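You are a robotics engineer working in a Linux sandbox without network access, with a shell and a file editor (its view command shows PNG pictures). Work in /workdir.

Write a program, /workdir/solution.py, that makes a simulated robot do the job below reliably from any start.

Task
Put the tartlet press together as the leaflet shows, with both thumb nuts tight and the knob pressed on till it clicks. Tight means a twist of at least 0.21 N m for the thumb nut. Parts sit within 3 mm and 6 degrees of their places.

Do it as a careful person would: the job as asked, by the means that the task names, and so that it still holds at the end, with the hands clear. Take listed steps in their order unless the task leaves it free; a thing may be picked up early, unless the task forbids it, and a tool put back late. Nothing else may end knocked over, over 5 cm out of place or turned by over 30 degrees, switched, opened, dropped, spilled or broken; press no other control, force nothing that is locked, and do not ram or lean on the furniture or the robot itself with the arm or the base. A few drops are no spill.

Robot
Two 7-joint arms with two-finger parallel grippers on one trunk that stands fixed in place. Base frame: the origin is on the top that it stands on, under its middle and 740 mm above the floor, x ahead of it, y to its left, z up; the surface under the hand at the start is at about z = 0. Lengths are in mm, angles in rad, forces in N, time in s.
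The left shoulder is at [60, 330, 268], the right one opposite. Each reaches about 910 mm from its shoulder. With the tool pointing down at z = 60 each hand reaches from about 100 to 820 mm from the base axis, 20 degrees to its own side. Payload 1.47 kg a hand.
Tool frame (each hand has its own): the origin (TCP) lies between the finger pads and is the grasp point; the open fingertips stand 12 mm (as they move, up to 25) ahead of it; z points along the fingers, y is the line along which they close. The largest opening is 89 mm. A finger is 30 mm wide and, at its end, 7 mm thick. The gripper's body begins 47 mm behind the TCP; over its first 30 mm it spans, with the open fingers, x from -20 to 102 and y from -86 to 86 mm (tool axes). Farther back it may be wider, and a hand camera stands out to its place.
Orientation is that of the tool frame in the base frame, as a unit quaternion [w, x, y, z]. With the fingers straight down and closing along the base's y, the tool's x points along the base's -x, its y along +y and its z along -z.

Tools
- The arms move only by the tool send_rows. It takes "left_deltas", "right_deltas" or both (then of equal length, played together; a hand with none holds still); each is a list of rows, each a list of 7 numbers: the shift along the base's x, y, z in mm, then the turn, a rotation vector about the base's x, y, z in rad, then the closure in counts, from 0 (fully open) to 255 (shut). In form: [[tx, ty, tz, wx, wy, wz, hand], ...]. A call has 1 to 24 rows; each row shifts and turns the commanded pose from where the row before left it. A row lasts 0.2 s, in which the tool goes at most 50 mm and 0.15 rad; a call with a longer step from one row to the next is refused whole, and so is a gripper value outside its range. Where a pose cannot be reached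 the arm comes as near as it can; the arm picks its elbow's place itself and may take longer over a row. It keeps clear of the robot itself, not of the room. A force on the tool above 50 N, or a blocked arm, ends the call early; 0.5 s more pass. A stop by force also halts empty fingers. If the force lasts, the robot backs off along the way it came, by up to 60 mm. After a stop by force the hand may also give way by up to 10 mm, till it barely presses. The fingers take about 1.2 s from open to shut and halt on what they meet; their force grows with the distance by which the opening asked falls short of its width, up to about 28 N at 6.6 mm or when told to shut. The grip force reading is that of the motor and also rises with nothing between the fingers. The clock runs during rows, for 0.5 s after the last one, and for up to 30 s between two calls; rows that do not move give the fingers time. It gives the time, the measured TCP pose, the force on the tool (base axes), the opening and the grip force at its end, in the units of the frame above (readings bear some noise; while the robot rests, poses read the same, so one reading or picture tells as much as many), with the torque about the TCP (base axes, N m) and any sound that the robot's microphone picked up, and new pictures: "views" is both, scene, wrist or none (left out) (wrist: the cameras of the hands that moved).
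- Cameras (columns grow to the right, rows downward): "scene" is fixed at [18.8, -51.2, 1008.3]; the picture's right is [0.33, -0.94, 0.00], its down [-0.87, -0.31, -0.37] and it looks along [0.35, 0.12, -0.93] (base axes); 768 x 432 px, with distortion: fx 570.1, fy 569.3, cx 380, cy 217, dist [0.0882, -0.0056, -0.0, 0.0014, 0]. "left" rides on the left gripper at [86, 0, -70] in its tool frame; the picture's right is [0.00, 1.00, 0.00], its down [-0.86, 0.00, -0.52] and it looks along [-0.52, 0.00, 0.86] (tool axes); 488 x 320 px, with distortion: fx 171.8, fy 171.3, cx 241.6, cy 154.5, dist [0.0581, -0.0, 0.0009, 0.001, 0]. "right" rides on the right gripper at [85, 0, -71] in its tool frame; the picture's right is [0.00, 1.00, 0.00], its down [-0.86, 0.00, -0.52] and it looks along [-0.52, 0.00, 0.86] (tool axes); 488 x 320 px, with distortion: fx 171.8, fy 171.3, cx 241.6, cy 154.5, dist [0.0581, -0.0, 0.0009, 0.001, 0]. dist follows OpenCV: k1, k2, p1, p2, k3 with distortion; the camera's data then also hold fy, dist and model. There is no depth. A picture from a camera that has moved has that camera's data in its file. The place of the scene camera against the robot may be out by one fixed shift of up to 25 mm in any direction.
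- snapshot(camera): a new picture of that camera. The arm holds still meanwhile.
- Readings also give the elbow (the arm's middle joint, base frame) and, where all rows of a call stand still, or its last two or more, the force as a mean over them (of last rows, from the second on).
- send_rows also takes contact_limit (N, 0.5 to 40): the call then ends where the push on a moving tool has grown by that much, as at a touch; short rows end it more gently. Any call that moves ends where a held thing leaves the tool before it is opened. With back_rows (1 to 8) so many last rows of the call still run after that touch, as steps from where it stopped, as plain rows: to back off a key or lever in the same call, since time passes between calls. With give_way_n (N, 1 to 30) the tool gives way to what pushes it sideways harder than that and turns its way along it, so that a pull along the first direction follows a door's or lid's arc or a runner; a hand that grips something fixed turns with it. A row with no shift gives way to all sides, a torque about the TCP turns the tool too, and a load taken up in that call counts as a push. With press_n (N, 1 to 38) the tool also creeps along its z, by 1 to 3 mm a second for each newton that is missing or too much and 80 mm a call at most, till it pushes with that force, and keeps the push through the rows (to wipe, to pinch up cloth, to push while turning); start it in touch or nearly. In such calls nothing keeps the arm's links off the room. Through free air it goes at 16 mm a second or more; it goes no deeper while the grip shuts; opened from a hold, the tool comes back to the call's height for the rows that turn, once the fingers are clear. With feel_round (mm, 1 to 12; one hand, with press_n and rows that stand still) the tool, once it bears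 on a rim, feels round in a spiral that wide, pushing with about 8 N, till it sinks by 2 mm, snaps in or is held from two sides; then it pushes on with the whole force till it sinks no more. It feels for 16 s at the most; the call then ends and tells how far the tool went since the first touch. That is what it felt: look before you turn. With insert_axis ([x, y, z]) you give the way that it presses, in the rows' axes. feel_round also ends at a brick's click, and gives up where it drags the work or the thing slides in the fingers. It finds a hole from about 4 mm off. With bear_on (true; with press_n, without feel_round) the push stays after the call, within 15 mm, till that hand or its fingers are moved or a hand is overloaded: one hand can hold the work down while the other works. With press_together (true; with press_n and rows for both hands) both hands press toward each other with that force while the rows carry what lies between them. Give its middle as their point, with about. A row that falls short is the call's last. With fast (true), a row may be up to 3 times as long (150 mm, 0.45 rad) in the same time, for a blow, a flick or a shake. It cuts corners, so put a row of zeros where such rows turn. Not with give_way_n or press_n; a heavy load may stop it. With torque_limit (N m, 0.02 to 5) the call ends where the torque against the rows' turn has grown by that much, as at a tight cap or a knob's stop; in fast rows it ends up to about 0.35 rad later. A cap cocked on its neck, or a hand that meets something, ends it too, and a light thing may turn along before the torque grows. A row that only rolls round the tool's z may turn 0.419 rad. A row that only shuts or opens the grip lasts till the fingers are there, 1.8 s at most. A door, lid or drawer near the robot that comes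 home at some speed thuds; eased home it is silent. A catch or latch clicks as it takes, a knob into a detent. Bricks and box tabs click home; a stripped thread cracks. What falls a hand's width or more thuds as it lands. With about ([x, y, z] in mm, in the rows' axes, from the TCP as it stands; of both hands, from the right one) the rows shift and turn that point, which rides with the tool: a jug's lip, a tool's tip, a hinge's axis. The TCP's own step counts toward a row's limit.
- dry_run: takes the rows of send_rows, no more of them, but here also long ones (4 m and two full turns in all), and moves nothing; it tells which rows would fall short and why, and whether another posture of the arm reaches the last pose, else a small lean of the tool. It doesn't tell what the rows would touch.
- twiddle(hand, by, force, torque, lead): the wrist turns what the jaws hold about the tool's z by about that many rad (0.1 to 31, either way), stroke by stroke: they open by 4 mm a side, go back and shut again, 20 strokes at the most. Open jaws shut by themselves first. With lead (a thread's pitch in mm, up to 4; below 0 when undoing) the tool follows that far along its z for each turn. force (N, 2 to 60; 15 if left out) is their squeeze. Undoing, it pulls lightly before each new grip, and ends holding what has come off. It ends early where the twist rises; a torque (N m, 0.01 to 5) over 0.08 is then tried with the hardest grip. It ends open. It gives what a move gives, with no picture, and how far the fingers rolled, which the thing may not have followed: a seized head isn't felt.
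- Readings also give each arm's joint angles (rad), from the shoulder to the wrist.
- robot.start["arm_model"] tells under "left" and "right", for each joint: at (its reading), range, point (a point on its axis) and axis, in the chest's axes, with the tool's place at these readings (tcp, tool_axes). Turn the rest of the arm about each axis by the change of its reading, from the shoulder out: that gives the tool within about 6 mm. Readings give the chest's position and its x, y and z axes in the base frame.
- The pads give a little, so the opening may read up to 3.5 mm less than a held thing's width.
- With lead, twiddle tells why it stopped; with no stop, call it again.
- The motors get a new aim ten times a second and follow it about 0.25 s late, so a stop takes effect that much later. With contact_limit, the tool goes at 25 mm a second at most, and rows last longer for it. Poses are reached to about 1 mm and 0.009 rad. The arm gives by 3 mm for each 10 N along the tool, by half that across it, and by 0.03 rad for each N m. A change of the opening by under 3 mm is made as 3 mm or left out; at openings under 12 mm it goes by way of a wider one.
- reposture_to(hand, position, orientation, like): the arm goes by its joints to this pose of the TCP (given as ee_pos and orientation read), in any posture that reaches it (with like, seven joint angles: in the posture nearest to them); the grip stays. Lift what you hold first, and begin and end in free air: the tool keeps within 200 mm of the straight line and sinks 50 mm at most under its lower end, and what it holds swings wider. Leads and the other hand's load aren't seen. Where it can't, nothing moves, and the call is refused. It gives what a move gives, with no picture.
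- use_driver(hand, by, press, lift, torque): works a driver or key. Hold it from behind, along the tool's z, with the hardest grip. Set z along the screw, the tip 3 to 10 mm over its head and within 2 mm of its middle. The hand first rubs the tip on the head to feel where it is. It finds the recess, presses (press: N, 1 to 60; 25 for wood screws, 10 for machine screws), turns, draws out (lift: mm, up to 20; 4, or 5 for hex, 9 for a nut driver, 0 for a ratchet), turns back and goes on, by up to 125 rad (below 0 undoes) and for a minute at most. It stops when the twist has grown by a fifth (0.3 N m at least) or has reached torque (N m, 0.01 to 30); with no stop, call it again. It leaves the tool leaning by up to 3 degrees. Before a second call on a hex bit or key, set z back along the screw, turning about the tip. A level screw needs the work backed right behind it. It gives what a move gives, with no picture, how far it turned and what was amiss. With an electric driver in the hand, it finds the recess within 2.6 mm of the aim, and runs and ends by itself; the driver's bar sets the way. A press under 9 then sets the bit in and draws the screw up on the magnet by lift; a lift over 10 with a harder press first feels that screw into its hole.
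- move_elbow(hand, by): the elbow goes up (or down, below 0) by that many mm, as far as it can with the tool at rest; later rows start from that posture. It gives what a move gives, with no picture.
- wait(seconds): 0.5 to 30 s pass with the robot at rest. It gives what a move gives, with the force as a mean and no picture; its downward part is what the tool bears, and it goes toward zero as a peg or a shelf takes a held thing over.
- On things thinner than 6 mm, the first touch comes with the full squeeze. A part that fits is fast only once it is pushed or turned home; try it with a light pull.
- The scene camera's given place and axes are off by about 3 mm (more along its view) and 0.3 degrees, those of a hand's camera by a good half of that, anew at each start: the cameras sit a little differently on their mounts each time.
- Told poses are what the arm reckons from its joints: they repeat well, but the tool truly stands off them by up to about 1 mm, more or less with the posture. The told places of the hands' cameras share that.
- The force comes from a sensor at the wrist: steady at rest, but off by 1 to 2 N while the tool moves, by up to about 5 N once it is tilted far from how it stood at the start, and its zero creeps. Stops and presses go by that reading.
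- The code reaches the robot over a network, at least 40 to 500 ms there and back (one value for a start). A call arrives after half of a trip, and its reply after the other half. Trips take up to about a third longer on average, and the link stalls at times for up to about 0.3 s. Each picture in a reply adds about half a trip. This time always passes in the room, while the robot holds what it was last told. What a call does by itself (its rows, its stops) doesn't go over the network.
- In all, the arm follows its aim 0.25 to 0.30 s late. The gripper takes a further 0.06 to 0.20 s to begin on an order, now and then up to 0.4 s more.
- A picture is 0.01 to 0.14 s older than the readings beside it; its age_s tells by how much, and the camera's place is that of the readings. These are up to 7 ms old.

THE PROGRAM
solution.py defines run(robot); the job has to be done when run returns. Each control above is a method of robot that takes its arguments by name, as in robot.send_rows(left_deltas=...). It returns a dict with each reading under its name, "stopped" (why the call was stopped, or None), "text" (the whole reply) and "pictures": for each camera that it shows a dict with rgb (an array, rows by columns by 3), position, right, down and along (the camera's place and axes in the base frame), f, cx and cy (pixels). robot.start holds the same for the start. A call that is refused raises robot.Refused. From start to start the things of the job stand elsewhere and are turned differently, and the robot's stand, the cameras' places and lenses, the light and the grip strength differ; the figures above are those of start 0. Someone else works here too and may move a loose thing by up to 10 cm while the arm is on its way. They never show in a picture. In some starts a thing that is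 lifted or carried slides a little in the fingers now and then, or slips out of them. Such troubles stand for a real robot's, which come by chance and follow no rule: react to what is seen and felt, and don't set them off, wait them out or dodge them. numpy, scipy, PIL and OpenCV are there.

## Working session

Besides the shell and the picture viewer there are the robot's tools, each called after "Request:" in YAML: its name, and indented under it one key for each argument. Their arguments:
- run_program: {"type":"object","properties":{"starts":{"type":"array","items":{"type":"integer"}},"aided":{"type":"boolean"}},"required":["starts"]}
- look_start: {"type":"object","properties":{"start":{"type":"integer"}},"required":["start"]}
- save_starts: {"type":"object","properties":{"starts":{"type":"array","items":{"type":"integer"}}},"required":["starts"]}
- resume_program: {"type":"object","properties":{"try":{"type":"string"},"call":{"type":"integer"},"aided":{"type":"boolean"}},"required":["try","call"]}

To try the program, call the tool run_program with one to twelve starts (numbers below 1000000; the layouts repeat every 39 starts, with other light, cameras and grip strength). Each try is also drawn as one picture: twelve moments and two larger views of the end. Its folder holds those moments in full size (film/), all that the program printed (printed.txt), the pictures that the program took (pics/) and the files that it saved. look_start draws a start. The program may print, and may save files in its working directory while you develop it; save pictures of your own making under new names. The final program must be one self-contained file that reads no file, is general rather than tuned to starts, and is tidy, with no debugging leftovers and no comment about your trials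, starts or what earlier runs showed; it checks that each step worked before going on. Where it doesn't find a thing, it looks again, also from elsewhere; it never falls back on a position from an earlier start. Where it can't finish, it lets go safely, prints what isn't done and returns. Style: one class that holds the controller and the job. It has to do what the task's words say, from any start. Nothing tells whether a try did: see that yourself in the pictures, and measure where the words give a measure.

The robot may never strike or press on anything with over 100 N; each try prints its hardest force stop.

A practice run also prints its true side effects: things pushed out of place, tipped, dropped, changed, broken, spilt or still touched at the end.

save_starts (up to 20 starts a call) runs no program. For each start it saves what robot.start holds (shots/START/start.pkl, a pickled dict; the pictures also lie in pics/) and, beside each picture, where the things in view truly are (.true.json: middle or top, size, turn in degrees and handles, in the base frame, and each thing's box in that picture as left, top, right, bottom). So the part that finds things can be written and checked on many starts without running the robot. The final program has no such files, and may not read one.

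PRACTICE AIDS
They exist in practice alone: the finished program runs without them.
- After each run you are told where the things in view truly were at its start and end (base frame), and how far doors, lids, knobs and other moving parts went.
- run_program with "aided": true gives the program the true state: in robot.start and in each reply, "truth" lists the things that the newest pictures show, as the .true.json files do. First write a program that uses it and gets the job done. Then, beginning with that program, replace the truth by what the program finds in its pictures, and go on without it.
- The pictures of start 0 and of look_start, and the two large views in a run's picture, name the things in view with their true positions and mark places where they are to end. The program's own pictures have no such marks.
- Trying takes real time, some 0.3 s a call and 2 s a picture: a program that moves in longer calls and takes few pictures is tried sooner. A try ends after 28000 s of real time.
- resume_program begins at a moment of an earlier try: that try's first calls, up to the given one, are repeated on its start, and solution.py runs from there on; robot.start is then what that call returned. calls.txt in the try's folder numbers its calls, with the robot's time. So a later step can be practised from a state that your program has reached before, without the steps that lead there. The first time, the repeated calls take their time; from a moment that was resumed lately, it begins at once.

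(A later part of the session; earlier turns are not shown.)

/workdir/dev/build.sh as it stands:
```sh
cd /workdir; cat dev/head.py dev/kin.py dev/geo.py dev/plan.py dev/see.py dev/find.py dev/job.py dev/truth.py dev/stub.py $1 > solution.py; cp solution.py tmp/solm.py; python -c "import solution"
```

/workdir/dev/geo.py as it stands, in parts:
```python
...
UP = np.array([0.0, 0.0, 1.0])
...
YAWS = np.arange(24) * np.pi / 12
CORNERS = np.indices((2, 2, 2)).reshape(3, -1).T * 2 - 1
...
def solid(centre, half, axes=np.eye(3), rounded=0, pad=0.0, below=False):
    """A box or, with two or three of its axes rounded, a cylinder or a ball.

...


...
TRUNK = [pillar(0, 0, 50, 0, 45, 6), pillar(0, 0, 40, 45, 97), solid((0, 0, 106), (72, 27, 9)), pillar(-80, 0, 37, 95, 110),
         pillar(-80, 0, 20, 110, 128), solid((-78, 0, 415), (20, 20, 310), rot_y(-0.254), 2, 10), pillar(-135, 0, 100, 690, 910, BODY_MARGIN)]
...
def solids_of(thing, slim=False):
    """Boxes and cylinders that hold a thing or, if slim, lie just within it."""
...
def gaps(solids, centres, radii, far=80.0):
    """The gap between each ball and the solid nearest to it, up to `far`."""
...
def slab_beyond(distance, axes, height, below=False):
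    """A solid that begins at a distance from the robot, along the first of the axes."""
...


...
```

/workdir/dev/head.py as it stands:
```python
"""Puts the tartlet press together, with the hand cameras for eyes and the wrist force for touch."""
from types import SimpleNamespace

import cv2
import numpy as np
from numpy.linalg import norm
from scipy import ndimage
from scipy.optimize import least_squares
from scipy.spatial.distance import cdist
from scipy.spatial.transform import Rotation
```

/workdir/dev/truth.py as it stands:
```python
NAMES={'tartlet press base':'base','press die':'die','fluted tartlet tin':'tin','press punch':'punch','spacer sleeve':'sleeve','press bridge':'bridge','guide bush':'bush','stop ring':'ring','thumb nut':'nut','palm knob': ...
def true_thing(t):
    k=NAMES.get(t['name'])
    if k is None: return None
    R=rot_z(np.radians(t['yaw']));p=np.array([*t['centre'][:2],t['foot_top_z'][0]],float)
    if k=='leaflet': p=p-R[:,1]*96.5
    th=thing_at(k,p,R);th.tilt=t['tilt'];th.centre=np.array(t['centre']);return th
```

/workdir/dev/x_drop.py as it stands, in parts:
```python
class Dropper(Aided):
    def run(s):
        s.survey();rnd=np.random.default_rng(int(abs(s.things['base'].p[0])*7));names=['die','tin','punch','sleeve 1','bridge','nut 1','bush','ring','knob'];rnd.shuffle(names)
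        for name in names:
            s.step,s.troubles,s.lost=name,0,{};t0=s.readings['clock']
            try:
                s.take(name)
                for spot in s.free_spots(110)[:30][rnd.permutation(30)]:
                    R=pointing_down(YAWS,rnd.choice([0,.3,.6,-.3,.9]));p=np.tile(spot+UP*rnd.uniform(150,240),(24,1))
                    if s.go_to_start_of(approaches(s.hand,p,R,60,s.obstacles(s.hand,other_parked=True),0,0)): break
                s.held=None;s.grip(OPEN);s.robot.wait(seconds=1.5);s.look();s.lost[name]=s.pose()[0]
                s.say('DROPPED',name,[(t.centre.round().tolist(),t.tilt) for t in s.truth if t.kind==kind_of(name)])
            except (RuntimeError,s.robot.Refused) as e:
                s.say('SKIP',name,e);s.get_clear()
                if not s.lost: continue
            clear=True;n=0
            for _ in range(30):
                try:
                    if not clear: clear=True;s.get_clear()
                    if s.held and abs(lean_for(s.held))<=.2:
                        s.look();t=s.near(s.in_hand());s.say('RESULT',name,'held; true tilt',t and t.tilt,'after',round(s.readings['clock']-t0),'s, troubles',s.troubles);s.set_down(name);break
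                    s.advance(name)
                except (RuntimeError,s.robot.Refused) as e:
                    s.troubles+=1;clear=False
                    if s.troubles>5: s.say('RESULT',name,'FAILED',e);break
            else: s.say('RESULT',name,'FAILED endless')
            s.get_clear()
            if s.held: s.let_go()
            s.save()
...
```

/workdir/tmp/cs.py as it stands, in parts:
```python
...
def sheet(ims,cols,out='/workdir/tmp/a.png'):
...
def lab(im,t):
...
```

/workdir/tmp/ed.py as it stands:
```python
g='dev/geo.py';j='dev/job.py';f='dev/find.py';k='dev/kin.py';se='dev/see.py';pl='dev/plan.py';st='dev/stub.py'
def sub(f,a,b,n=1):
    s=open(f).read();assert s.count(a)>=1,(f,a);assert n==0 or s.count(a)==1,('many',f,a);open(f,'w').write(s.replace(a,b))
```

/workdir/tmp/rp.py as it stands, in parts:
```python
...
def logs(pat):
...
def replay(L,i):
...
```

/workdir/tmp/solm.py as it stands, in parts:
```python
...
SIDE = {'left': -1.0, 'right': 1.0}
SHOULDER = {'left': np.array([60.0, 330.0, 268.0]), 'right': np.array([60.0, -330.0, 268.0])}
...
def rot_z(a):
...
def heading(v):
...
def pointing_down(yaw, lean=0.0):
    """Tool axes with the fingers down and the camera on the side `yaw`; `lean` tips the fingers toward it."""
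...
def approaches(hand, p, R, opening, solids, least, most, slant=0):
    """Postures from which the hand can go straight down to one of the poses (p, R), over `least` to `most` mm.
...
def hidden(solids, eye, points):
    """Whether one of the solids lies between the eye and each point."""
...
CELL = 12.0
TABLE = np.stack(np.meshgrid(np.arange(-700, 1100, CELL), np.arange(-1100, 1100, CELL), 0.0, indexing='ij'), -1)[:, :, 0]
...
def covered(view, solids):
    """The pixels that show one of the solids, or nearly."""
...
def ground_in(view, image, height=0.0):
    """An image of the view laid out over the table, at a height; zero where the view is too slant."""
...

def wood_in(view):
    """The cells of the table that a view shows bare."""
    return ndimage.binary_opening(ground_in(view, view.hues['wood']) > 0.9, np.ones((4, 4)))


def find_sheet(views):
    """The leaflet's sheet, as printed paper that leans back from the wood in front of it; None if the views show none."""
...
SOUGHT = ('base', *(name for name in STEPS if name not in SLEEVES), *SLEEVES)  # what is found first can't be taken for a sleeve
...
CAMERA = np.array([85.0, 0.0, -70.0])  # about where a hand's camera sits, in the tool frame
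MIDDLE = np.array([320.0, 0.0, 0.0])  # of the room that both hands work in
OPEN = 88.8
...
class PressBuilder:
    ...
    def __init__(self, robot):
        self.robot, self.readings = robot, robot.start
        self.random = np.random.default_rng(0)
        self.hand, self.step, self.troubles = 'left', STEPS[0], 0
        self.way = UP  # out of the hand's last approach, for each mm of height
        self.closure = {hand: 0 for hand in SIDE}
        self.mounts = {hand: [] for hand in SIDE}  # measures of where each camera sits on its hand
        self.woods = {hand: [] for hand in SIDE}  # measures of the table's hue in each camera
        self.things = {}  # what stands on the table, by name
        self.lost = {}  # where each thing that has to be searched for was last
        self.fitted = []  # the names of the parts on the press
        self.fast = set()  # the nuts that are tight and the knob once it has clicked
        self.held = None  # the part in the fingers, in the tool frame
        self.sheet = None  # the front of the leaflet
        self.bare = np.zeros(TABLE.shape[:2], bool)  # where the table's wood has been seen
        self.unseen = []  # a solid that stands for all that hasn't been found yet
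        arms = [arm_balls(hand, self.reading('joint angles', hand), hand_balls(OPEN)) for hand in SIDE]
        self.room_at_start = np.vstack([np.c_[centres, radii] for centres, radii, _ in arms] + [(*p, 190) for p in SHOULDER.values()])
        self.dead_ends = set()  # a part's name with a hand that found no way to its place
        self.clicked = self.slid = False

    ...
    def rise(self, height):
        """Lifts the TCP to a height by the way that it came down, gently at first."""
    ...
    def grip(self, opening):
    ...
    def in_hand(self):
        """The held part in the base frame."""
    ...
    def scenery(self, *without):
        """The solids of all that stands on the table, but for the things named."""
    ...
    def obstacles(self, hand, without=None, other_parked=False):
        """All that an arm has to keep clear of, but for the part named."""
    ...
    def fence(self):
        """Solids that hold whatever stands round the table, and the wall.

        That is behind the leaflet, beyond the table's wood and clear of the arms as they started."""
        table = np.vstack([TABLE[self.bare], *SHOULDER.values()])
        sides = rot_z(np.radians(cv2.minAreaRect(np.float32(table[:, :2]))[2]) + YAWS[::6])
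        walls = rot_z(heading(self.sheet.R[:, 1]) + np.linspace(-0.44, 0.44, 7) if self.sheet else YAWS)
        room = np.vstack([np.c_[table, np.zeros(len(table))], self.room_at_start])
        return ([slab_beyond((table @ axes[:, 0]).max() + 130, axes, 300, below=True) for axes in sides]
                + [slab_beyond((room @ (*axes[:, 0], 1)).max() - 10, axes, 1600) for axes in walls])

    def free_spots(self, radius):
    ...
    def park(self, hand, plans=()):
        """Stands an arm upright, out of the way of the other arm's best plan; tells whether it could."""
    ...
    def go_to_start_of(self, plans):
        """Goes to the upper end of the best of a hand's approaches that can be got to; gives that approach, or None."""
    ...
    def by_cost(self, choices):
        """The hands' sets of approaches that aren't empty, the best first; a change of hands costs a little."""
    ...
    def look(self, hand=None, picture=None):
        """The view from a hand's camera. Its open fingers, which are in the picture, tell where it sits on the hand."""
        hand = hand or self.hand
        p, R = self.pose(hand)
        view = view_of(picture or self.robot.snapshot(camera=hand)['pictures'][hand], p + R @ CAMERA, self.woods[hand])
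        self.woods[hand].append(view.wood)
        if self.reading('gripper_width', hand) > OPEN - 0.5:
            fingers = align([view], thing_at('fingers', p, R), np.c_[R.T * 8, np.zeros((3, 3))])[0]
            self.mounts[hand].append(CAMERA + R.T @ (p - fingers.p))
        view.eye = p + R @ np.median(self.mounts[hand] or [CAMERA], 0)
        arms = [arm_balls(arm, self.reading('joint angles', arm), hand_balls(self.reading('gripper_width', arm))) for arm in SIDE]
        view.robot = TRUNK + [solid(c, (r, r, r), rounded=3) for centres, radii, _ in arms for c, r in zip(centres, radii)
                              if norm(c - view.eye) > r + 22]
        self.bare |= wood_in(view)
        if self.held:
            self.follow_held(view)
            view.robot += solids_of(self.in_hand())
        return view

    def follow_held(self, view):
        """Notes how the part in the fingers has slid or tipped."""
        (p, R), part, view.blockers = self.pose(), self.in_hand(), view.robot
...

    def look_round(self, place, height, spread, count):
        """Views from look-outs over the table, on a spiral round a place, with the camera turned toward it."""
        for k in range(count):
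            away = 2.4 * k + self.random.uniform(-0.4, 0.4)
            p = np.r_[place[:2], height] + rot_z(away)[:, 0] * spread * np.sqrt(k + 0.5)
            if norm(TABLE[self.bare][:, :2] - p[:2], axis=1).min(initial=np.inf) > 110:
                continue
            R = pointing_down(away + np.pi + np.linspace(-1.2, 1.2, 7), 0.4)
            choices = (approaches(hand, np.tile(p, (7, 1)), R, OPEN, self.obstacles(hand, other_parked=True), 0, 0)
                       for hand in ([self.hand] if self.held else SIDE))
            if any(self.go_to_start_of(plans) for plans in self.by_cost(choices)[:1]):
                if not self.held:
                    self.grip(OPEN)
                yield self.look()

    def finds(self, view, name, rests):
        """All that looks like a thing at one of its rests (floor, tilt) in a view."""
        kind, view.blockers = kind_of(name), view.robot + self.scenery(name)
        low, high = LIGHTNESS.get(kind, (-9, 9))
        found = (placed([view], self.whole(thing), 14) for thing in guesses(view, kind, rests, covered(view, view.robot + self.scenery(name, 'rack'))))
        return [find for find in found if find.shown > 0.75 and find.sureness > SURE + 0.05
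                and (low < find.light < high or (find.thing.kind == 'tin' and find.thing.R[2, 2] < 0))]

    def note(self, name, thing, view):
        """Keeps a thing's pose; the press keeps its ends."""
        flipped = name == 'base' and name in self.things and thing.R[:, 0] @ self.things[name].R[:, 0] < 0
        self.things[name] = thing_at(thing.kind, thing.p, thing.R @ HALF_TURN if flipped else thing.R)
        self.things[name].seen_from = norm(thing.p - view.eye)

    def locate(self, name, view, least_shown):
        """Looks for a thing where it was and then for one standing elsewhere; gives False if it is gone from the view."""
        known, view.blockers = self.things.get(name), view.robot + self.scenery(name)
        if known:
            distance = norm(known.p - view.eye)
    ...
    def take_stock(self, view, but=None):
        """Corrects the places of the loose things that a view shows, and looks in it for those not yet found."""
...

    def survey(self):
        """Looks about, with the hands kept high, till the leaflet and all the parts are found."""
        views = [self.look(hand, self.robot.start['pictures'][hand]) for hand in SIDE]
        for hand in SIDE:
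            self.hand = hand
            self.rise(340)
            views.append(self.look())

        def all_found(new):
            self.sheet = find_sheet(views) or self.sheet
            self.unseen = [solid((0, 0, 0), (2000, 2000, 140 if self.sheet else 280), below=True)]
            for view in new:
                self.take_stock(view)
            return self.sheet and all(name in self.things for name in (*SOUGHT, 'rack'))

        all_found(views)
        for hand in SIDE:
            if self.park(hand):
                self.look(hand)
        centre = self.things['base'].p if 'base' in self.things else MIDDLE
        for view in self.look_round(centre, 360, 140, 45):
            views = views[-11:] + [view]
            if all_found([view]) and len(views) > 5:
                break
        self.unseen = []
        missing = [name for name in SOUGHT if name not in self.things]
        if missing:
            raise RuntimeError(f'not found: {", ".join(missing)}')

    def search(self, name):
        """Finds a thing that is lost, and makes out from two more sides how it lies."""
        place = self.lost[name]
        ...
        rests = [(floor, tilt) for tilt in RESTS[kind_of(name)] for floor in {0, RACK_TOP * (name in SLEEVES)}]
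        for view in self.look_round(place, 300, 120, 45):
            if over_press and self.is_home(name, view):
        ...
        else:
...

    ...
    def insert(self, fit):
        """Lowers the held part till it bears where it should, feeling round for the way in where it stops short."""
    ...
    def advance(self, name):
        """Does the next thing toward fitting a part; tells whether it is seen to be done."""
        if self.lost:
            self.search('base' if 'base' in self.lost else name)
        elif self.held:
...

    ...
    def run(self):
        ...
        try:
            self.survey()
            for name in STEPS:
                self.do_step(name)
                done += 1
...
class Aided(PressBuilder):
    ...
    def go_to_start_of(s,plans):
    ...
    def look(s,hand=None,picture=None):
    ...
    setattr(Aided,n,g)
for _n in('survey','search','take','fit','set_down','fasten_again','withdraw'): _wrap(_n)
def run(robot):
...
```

View /workdir/tmp/a.png

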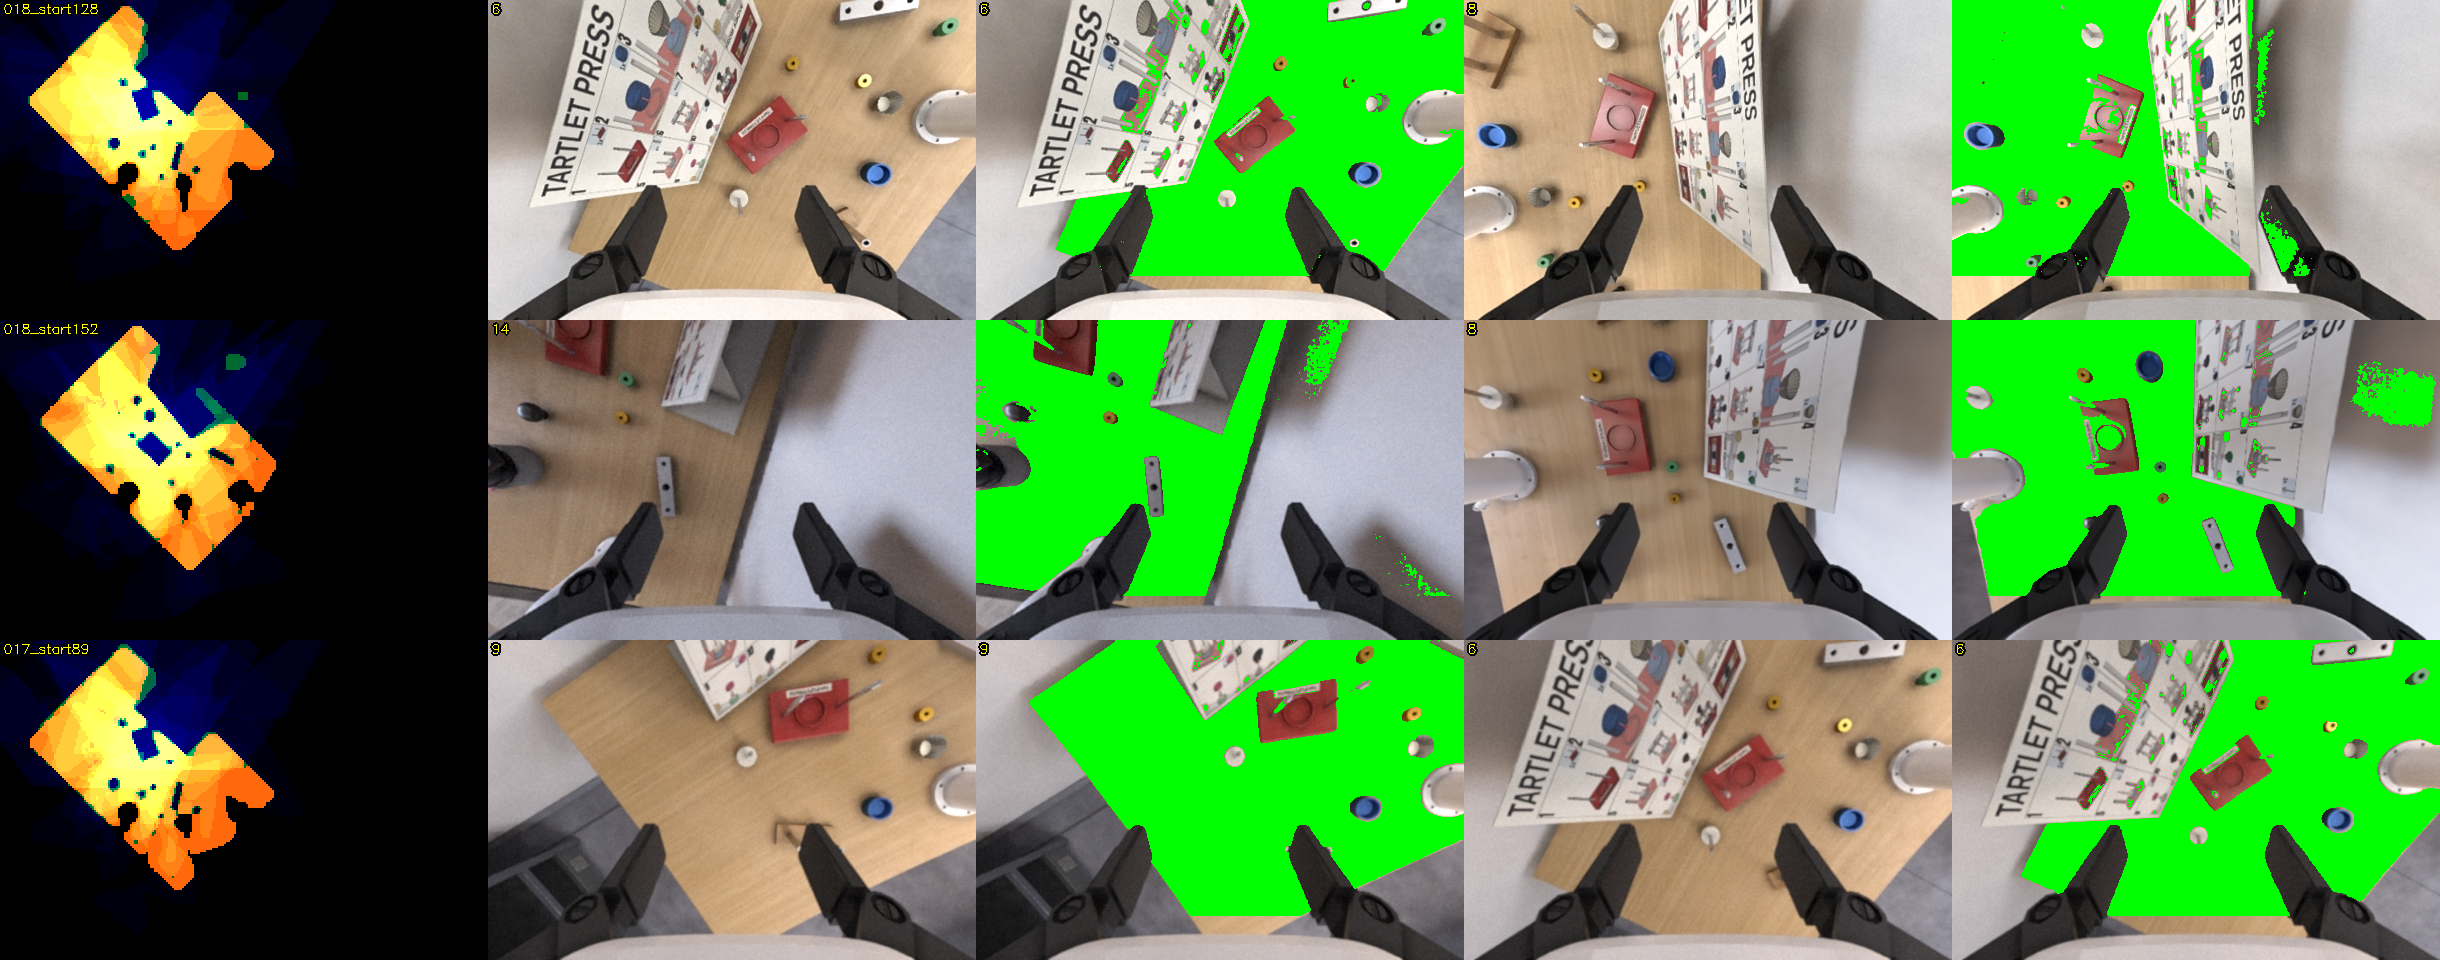

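```bash
cd /workdir && python - <<'E'
import sys;sys.path.insert(0,'tmp')
from ed import *
sub(f,'''def wood_in(view):
    """The cells of the table that a view shows bare."""
    return ndimage.binary_opening(ground_in(view, view.hues['wood']) > 0.9, np.ones((4, 4)))
''','''def wood_votes(view):
    """For each cell of the table: above zero if a view shows it bare, below if it shows something else there."""
    wood = ndimage.binary_opening(ground_in(view, view.hues['wood']) > 0.9, np.ones((4, 4)))
    return np.where(wood, 1, -0.8 * (ground_in(view, ~view.hues['wood'] & ~covered(view, view.robot)) > 0.9))


def shown_well(view, solids):
    """The cells of the table on which a view would show a small part whole and large enough."""
    free = ndimage.binary_erosion(~covered(view, solids), iterations=4)
    return (ground_in(view, free) > 0.9) & (norm(TABLE - view.eye, axis=-1) < 620)
''')
sub(j,"""        self.bare |= wood_in(view)
        if self.held:
            self.follow_held(view)
            view.robot += solids_of(self.in_hand())
""","""        if self.held:
            self.follow_held(view)
            view.robot += solids_of(self.in_hand())
        self.votes += wood_votes(view)
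        patches = ndimage.label(self.votes > 0)[0]
        self.bare = patches == 1 + np.bincount(patches.ravel(), minlength=2)[1:].argmax()
""")
sub(j,"""        self.bare = np.zeros(TABLE.shape[:2], bool)  # where the table's wood has been seen
""","""        self.votes = np.zeros(TABLE.shape[:2])  # of all views, on where there is wood
        self.bare = self.votes > 0  # the largest patch of it
        self.overviews = []  # the views in which the things were first sought
""")
sub(j,"""        room = np.vstack([np.c_[table, np.zeros(len(table))], self.room_at_start])
        return ([slab_beyond((table @ axes[:, 0]).max() + 130, axes, 300, below=True) for axes in sides]
                + [slab_beyond((room @ (*axes[:, 0], 1)).max() - 10, axes, 1600) for axes in walls])
""","""
        def edge(axes):
            return np.percentile(table @ axes[:, 0], 99)

        return ([slab_beyond(edge(axes) + 140, axes, 300, below=True) for axes in sides]
                + [slab_beyond(max(edge(axes), (self.room_at_start @ (*axes[:, 0], 1)).max() - 10), axes, 1600) for axes in walls])
""")
s=open(j).read();a=s.index("    def look_round(self");b=s.index("    def finds(self")
s=s[:a]+'''    def look_round(self, place, height, spread, count):
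        """Views from look-outs over the table, on a spiral round a place, with the camera turned toward it."""
        first = self.random.uniform(0, 2 * np.pi)
        for k in range(count):
            away = first + 2.4 * k
            p = np.r_[place[:2], height] + rot_z(away)[:, 0] * spread * np.sqrt(k + 0.5)
            R = pointing_down(away + np.pi + np.linspace(-1.2, 1.2, 7), 0.4)
            if (norm(TABLE[self.bare][:, :2] - p[:2], axis=1).min(initial=np.inf) > 110
                    or hidden(TRUNK, p + R[3] @ CAMERA, place * (1, 1, 0) + 8 * (CORNERS + UP)).any()):
                continue
            choices = (approaches(hand, np.tile(p, (7, 1)), R, OPEN, self.obstacles(hand, other_parked=True), 0, 0)
                       for hand in ([self.hand] if self.held else SIDE))
            choices = self.by_cost([plan for plan in plans if plan.cost < 1] for plans in choices)
            if choices and self.go_to_start_of(choices[0]):
                if not self.held:
                    self.grip(OPEN)
                yield self.look()

    def look_everywhere(self, place, height, count):
        """Views that are each aimed at a patch of the table which those before haven't shown well, the nearest first."""
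        need = np.ones(TABLE.shape[:2])
        for _ in range(count):
            solids = TRUNK + self.scenery()
            wanted = need * (ndimage.distance_transform_edt(~self.bare) * CELL < 60) * (gaps(solids, TABLE + 10 * UP, 10) > 0)
            worth = np.sqrt(np.abs(wanted * ndimage.uniform_filter(wanted, 3))) / (150 + norm(TABLE - place * (1, 1, 0), axis=-1))
            aim = TABLE.reshape(-1, 3)[worth.argmax()]
            need[norm(TABLE - aim, axis=-1) < 40] *= 0.5
            view = next(self.look_round(aim, height, 130, 8), None)
            if view:
                need[shown_well(view, view.robot + self.scenery())] *= 0.15
                yield view

'''+s[b:]
a=s.index("    def survey(self");b=s.index("    def search(self")
s=s[:a]+'''    def take_in(self, *views):
        """Looks for the leaflet and the parts in new views; tells whether all are found by now."""
        self.overviews = self.overviews[-11:] + list(views)
        self.sheet = find_sheet(self.overviews) or self.sheet
        self.unseen = [solid((0, 0, 0), (2000, 2000, 140 if self.sheet else 280), below=True)]
        for view in views:
            self.take_stock(view)
        return self.sheet and all(name in self.things for name in (*SOUGHT, 'rack'))

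    def look_from_start(self):
        views = [self.look(hand, self.robot.start['pictures'][hand]) for hand in SIDE]
        for hand in SIDE:
            self.hand = hand
            self.rise(340)
            views.append(self.look())
        self.take_in(*views)

    def survey(self):
        """Looks about, with the hands kept high, till the leaflet and all the parts are found."""
        for hand in SIDE:
            if self.park(hand):
                self.look(hand)
        centre = self.things['base'].p if 'base' in self.things else MIDDLE
        for view in chain(self.look_round(centre, 360, 140, 3), self.look_everywhere(centre, 340, 30)):
            if self.take_in(view) and len(self.overviews) > 5:
                break
        missing = [name for name in SOUGHT if name not in self.things]
        if missing:
            raise RuntimeError(f'not found: {", ".join(missing)}')
        self.unseen = []

'''+s[b:]
open(j,'w').write(s)
sub(j,"self.look_round(place, 300, 120, 45)","chain(self.look_round(place, 300, 120, 1), self.look_everywhere(place, 300, 30))")
sub(j,"""        if self.lost:
            self.search(""","""        if self.unseen:
            self.survey()
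        elif self.lost:
            self.search(""")
sub(j,"""        try:
            self.survey()
""","""        try:
            self.look_from_start()
""")
sub('dev/head.py',"from types","from itertools import chain\nfrom types")
sub(st,"for _n in('survey',","for _n in('look_from_start','survey',")
sub('dev/x_drop.py',"s.survey();","s.look_from_start();s.survey();")
E
sh dev/build.sh; cd tmp; cat > e18.py <<'E'
from rp import *
ims=[]
for n,L in logs('01[578]*'):
    V=0;out=[]
    for i,e in enumerate(L):
        if e['tag']!='survey': break
        b,v=replay(L,i);V=V+b.votes
        if i>=3:
            P=ndimage.label(V>0)[0];b.bare=P==1+np.bincount(P.ravel())[1:].argmax();b.sheet=L[i+1 if i+1<len(L) else i]['sheet']
            if b.sheet: out.append((b.bare,b.fence()))
    bare,F=out[-1];ang=cv2.minAreaRect(np.float32(TABLE[bare][:,:2]));w=min(rot_z(np.radians(ang[2])+YAWS[::6])[:,:,0],key=lambda w:-w@b.sheet.R[:,1]);edge=(TABLE[bare]@w).max()
    # how far beyond the table's edge does the fence let a point go?
    G=TABLE+400*UP;G=G[np.min([norm(G-s,axis=-1) for s in SHOULDER.values()],0)<950]
    print(n,np.round(ang[1]),round(np.degrees(heading(w))),'edge',round(edge),'beyond',[round((G[gaps(F,G,0)>0]@w).max()-edge) for _,F in out])
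    ims.append(lab(cv2.resize(np.uint8(np.dstack([bare*255,(V>0)*120,(V<0)*120])[::-1,::-1]),None,fx=1.3,fy=1.3,interpolation=0),n))
sheet(ims,8)
E
timeout 560 python e18.py
```

```text
015_start0 [1284.  828.] 0 edge 764 beyond [-12, -12, -12, -24, -24]
015_start22 [1290.  840.] -45 edge 563 beyond [-8, -8, -8, -17, -17, -8]
015_start26 [1298.  840.] -45 edge 563 beyond [-8, -8, -8, -8, -17, -8]
015_start27 [1205.  832.] -45 edge 563 beyond [-8, -8, -8, -8, -17]
015_start29 [1296.  840.] 0 edge 764 beyond [0, 0, 0, 0, 0, 0, 0, 0, -12, -12]
015_start30 [1284.  840.] 0 edge 716 beyond [-12, -12, -12, -12, -12]
015_start31 [1290.  840.] -45 edge 563 beyond [-8, -8, -8, -17, -8, -8, -8, -17, -17, 8, 8, 0]
015_start36 [ 781. 1289.] -135 edge 450 beyond [-59, -40]
015_start8 [1254.  834.] -46 edge 502 beyond [-8, -8, -8, -15, -15, -15]
015_start9 [1302.  843.] -45 edge 523 beyond [-14, -14, -14, -15, -16]
017_start26 [1179.  832.] -45 edge 563 beyond [-8, -8, -8, -8, -17, -17]
017_start79 [1141.  841.] -46 edge 552 beyond [-20, -20, -20, -28, -27]
017_start80 [1284.  828.] 0 edge 716 beyond [12, 12, 12, 0, 0]
017_start81 [1284.  828.] 0 edge 764 beyond [12, 12, 12, 0, 0, 0, 12, 12, 12, 12]
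017_start82 [1296.  840.] 0 edge 716 beyond [-12, -12, -12, -12, -12, -12, -12, -12]
017_start83 [1296.  840.] 0 edge 764 beyond [0]
017_start84 [ 849. 1290.] 45 edge 569 beyond [-25, -25, -25, -25, -34, -25, -25, -25, -25, -17]
017_start85 [ 832. 1295.] 1 edge 765 beyond [-1, -1, -1, -2, -12]
017_start88 [ 840. 1284.] 0 edge 764 beyond [0, 0, 0, 0, -12, -12]
017_start89 [1290.  840.] -45 edge 512 beyond [0, 0, 0, -8, 0, -8, 0, -8, -8, 0, 0]
017_start9 [1298.  837.] -44 edge 530 beyond [-10, -10, -10, -20, -21]
017_start90 [ 828. 1296.] 0 edge 764 beyond [-12, -12, -12, -12, -12]
018_start128 [1298.  840.] -45 edge 512 beyond [0, 0, 0, 0, -8, -8, -8, -8, -8, 0, 0, 0, 0, 0]
018_start132 [1280.  842.] -44 edge 576 beyond [-8, -8, -8, -9, -10]
018_start133 [1299.  835.] -44 edge 567 beyond [1, 1, 1, -10, -11]
018_start136 [1293.  826.] -44 edge 513 beyond [-3, -3, -3, -20, -28]
018_start140 [1284.  828.] 0 edge 764 beyond [0, 0, 0, -12, 0, -12]
018_start142 [ 828. 1284.] 0 edge 764 beyond [0, 0, 0, 0, 0, 0, 0]
018_start145 [ 828. 1284.] 0 edge 716 beyond [0, 0, 0, -12, -12]
018_start149 [1284.  828.] 0 edge 716 beyond [0, 0, 0, -12, -12, -12]
018_start150 [ 828. 1284.] 0 edge 764 beyond [-12, -12, -12, -12, -12, -12]
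018_start152 [1298.  849.] -45 edge 571 beyond [-17, -17, -17, -17, -17, -25, -25, -25, -25, -25, -25, -17]
018_start155 [1284.  828.] 0 edge 764 beyond [12, 12, 12, 0, 0, 0, -12]
018_start88 [ 840. 1284.] 0 edge 764 beyond [0, 0, 0, 0, -12, -12]
```

View /workdir/tmp/a.png

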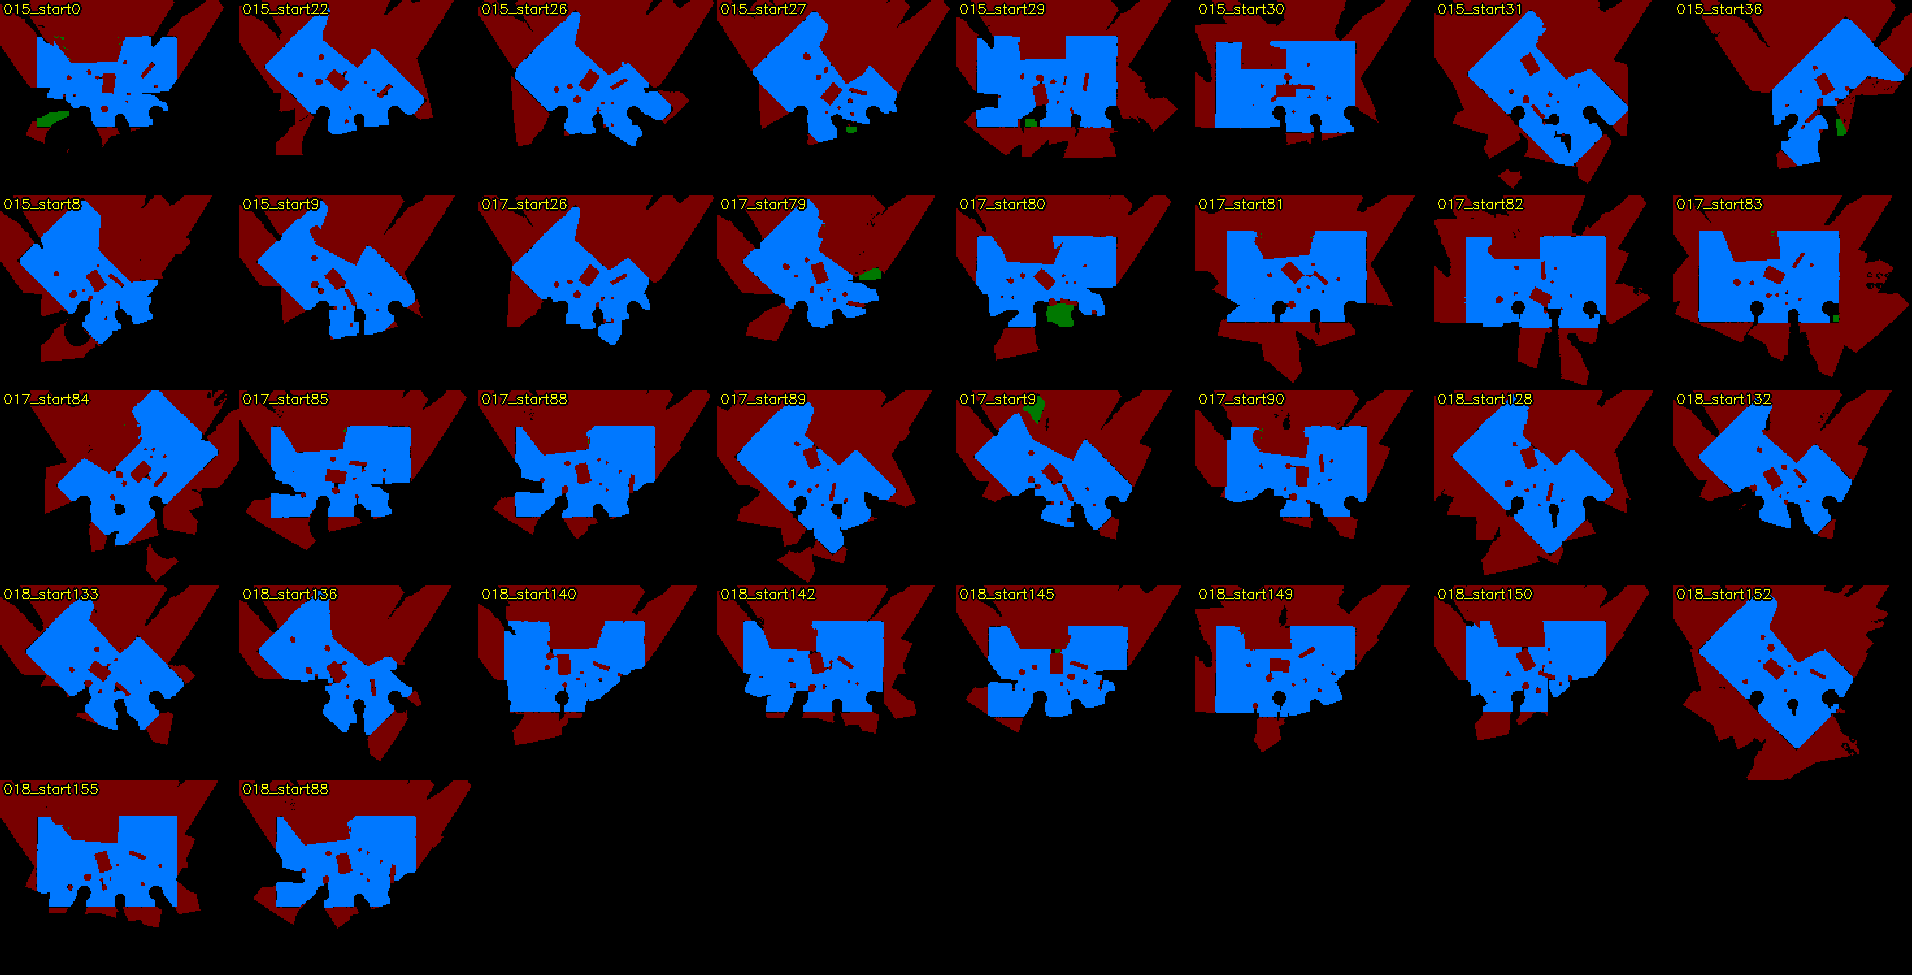

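```bash
cd /workdir && ls dev tmp runs | head -150 && wc -l dev/*.py && cat dev/build.sh
```

```text
dev:
build.sh
camlib.py
find.py
geo.py
head.py
job.py
job0.py
kin.py
kin0.py
mock.py
ov.py
plan.py
see.py
show.sh
stub.py
stub0.py
truth.py
x_drop.py
xbase.py

runs:
003_start0
004_start0
005_start22
006_start22
007_start0
007_start22
007_start4
008_start12
008_start14
008_start18
008_start2
008_start21
008_start26
008_start27
008_start29
008_start31
008_start36
008_start7
008_start9
009_start36
010_start1
010_start3
010_start6
010_start8
011_start13
011_start17
011_start18
011_start2
011_start21
011_start26
011_start29
011_start30
011_start36
011_start8
012_start18
013_start18
013_start21
013_start29
014_start0
014_start22
015_start0
015_start22
015_start26
015_start27
015_start29
015_start30
015_start31
015_start36
015_start8
015_start9
016_start40
016_start43
016_start45
016_start49
016_start52
016_start56
016_start59
016_start63
017_start26
017_start79
017_start80
017_start81
017_start82
017_start83
017_start84
017_start85
017_start88
017_start89
017_start9
017_start90
018_start128
018_start132
018_start133
018_start136
018_start140
018_start142
018_start145
018_start149
018_start150
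018_start152
018_start155
018_start88

tmp:
K.pkl
a.png
aided008.py
aided011.py
allt.pkl
b.png
col.py
cs.py
d1.py
d10.py
d11.py
d12.py
d13.py
d14.py
d15.py
d16.py
d17.py
d18.py
d19.py
d2.py
d20.py
d21.py
d22.py
d3.py
d4.py
d5.py
d6.py
d7.py
d8.py
d9.py
data.py
dbg.py
e1.py
e10.py
e11.py
e12.py
e13.py
e14.py
e15.py
e16.py
e17.py
e18.py
e2.py
e3.py
    22 dev/camlib.py
   141 dev/find.py
   190 dev/geo.py
    12 dev/head.py
   803 dev/job.py
   514 dev/job0.py
   107 dev/kin.py
    32 dev/kin0.py
    65 dev/mock.py
    26 dev/ov.py
   100 dev/plan.py
   130 dev/see.py
    85 dev/stub.py
   110 dev/stub0.py
     7 dev/truth.py
    32 dev/x_drop.py
    32 dev/xbase.py
  2408 total
cd /workdir; cat dev/head.py dev/kin.py dev/geo.py dev/plan.py dev/see.py dev/find.py dev/job.py dev/truth.py dev/stub.py $1 > solution.py; cp solution.py tmp/solm.py; python -c "import solution"
```

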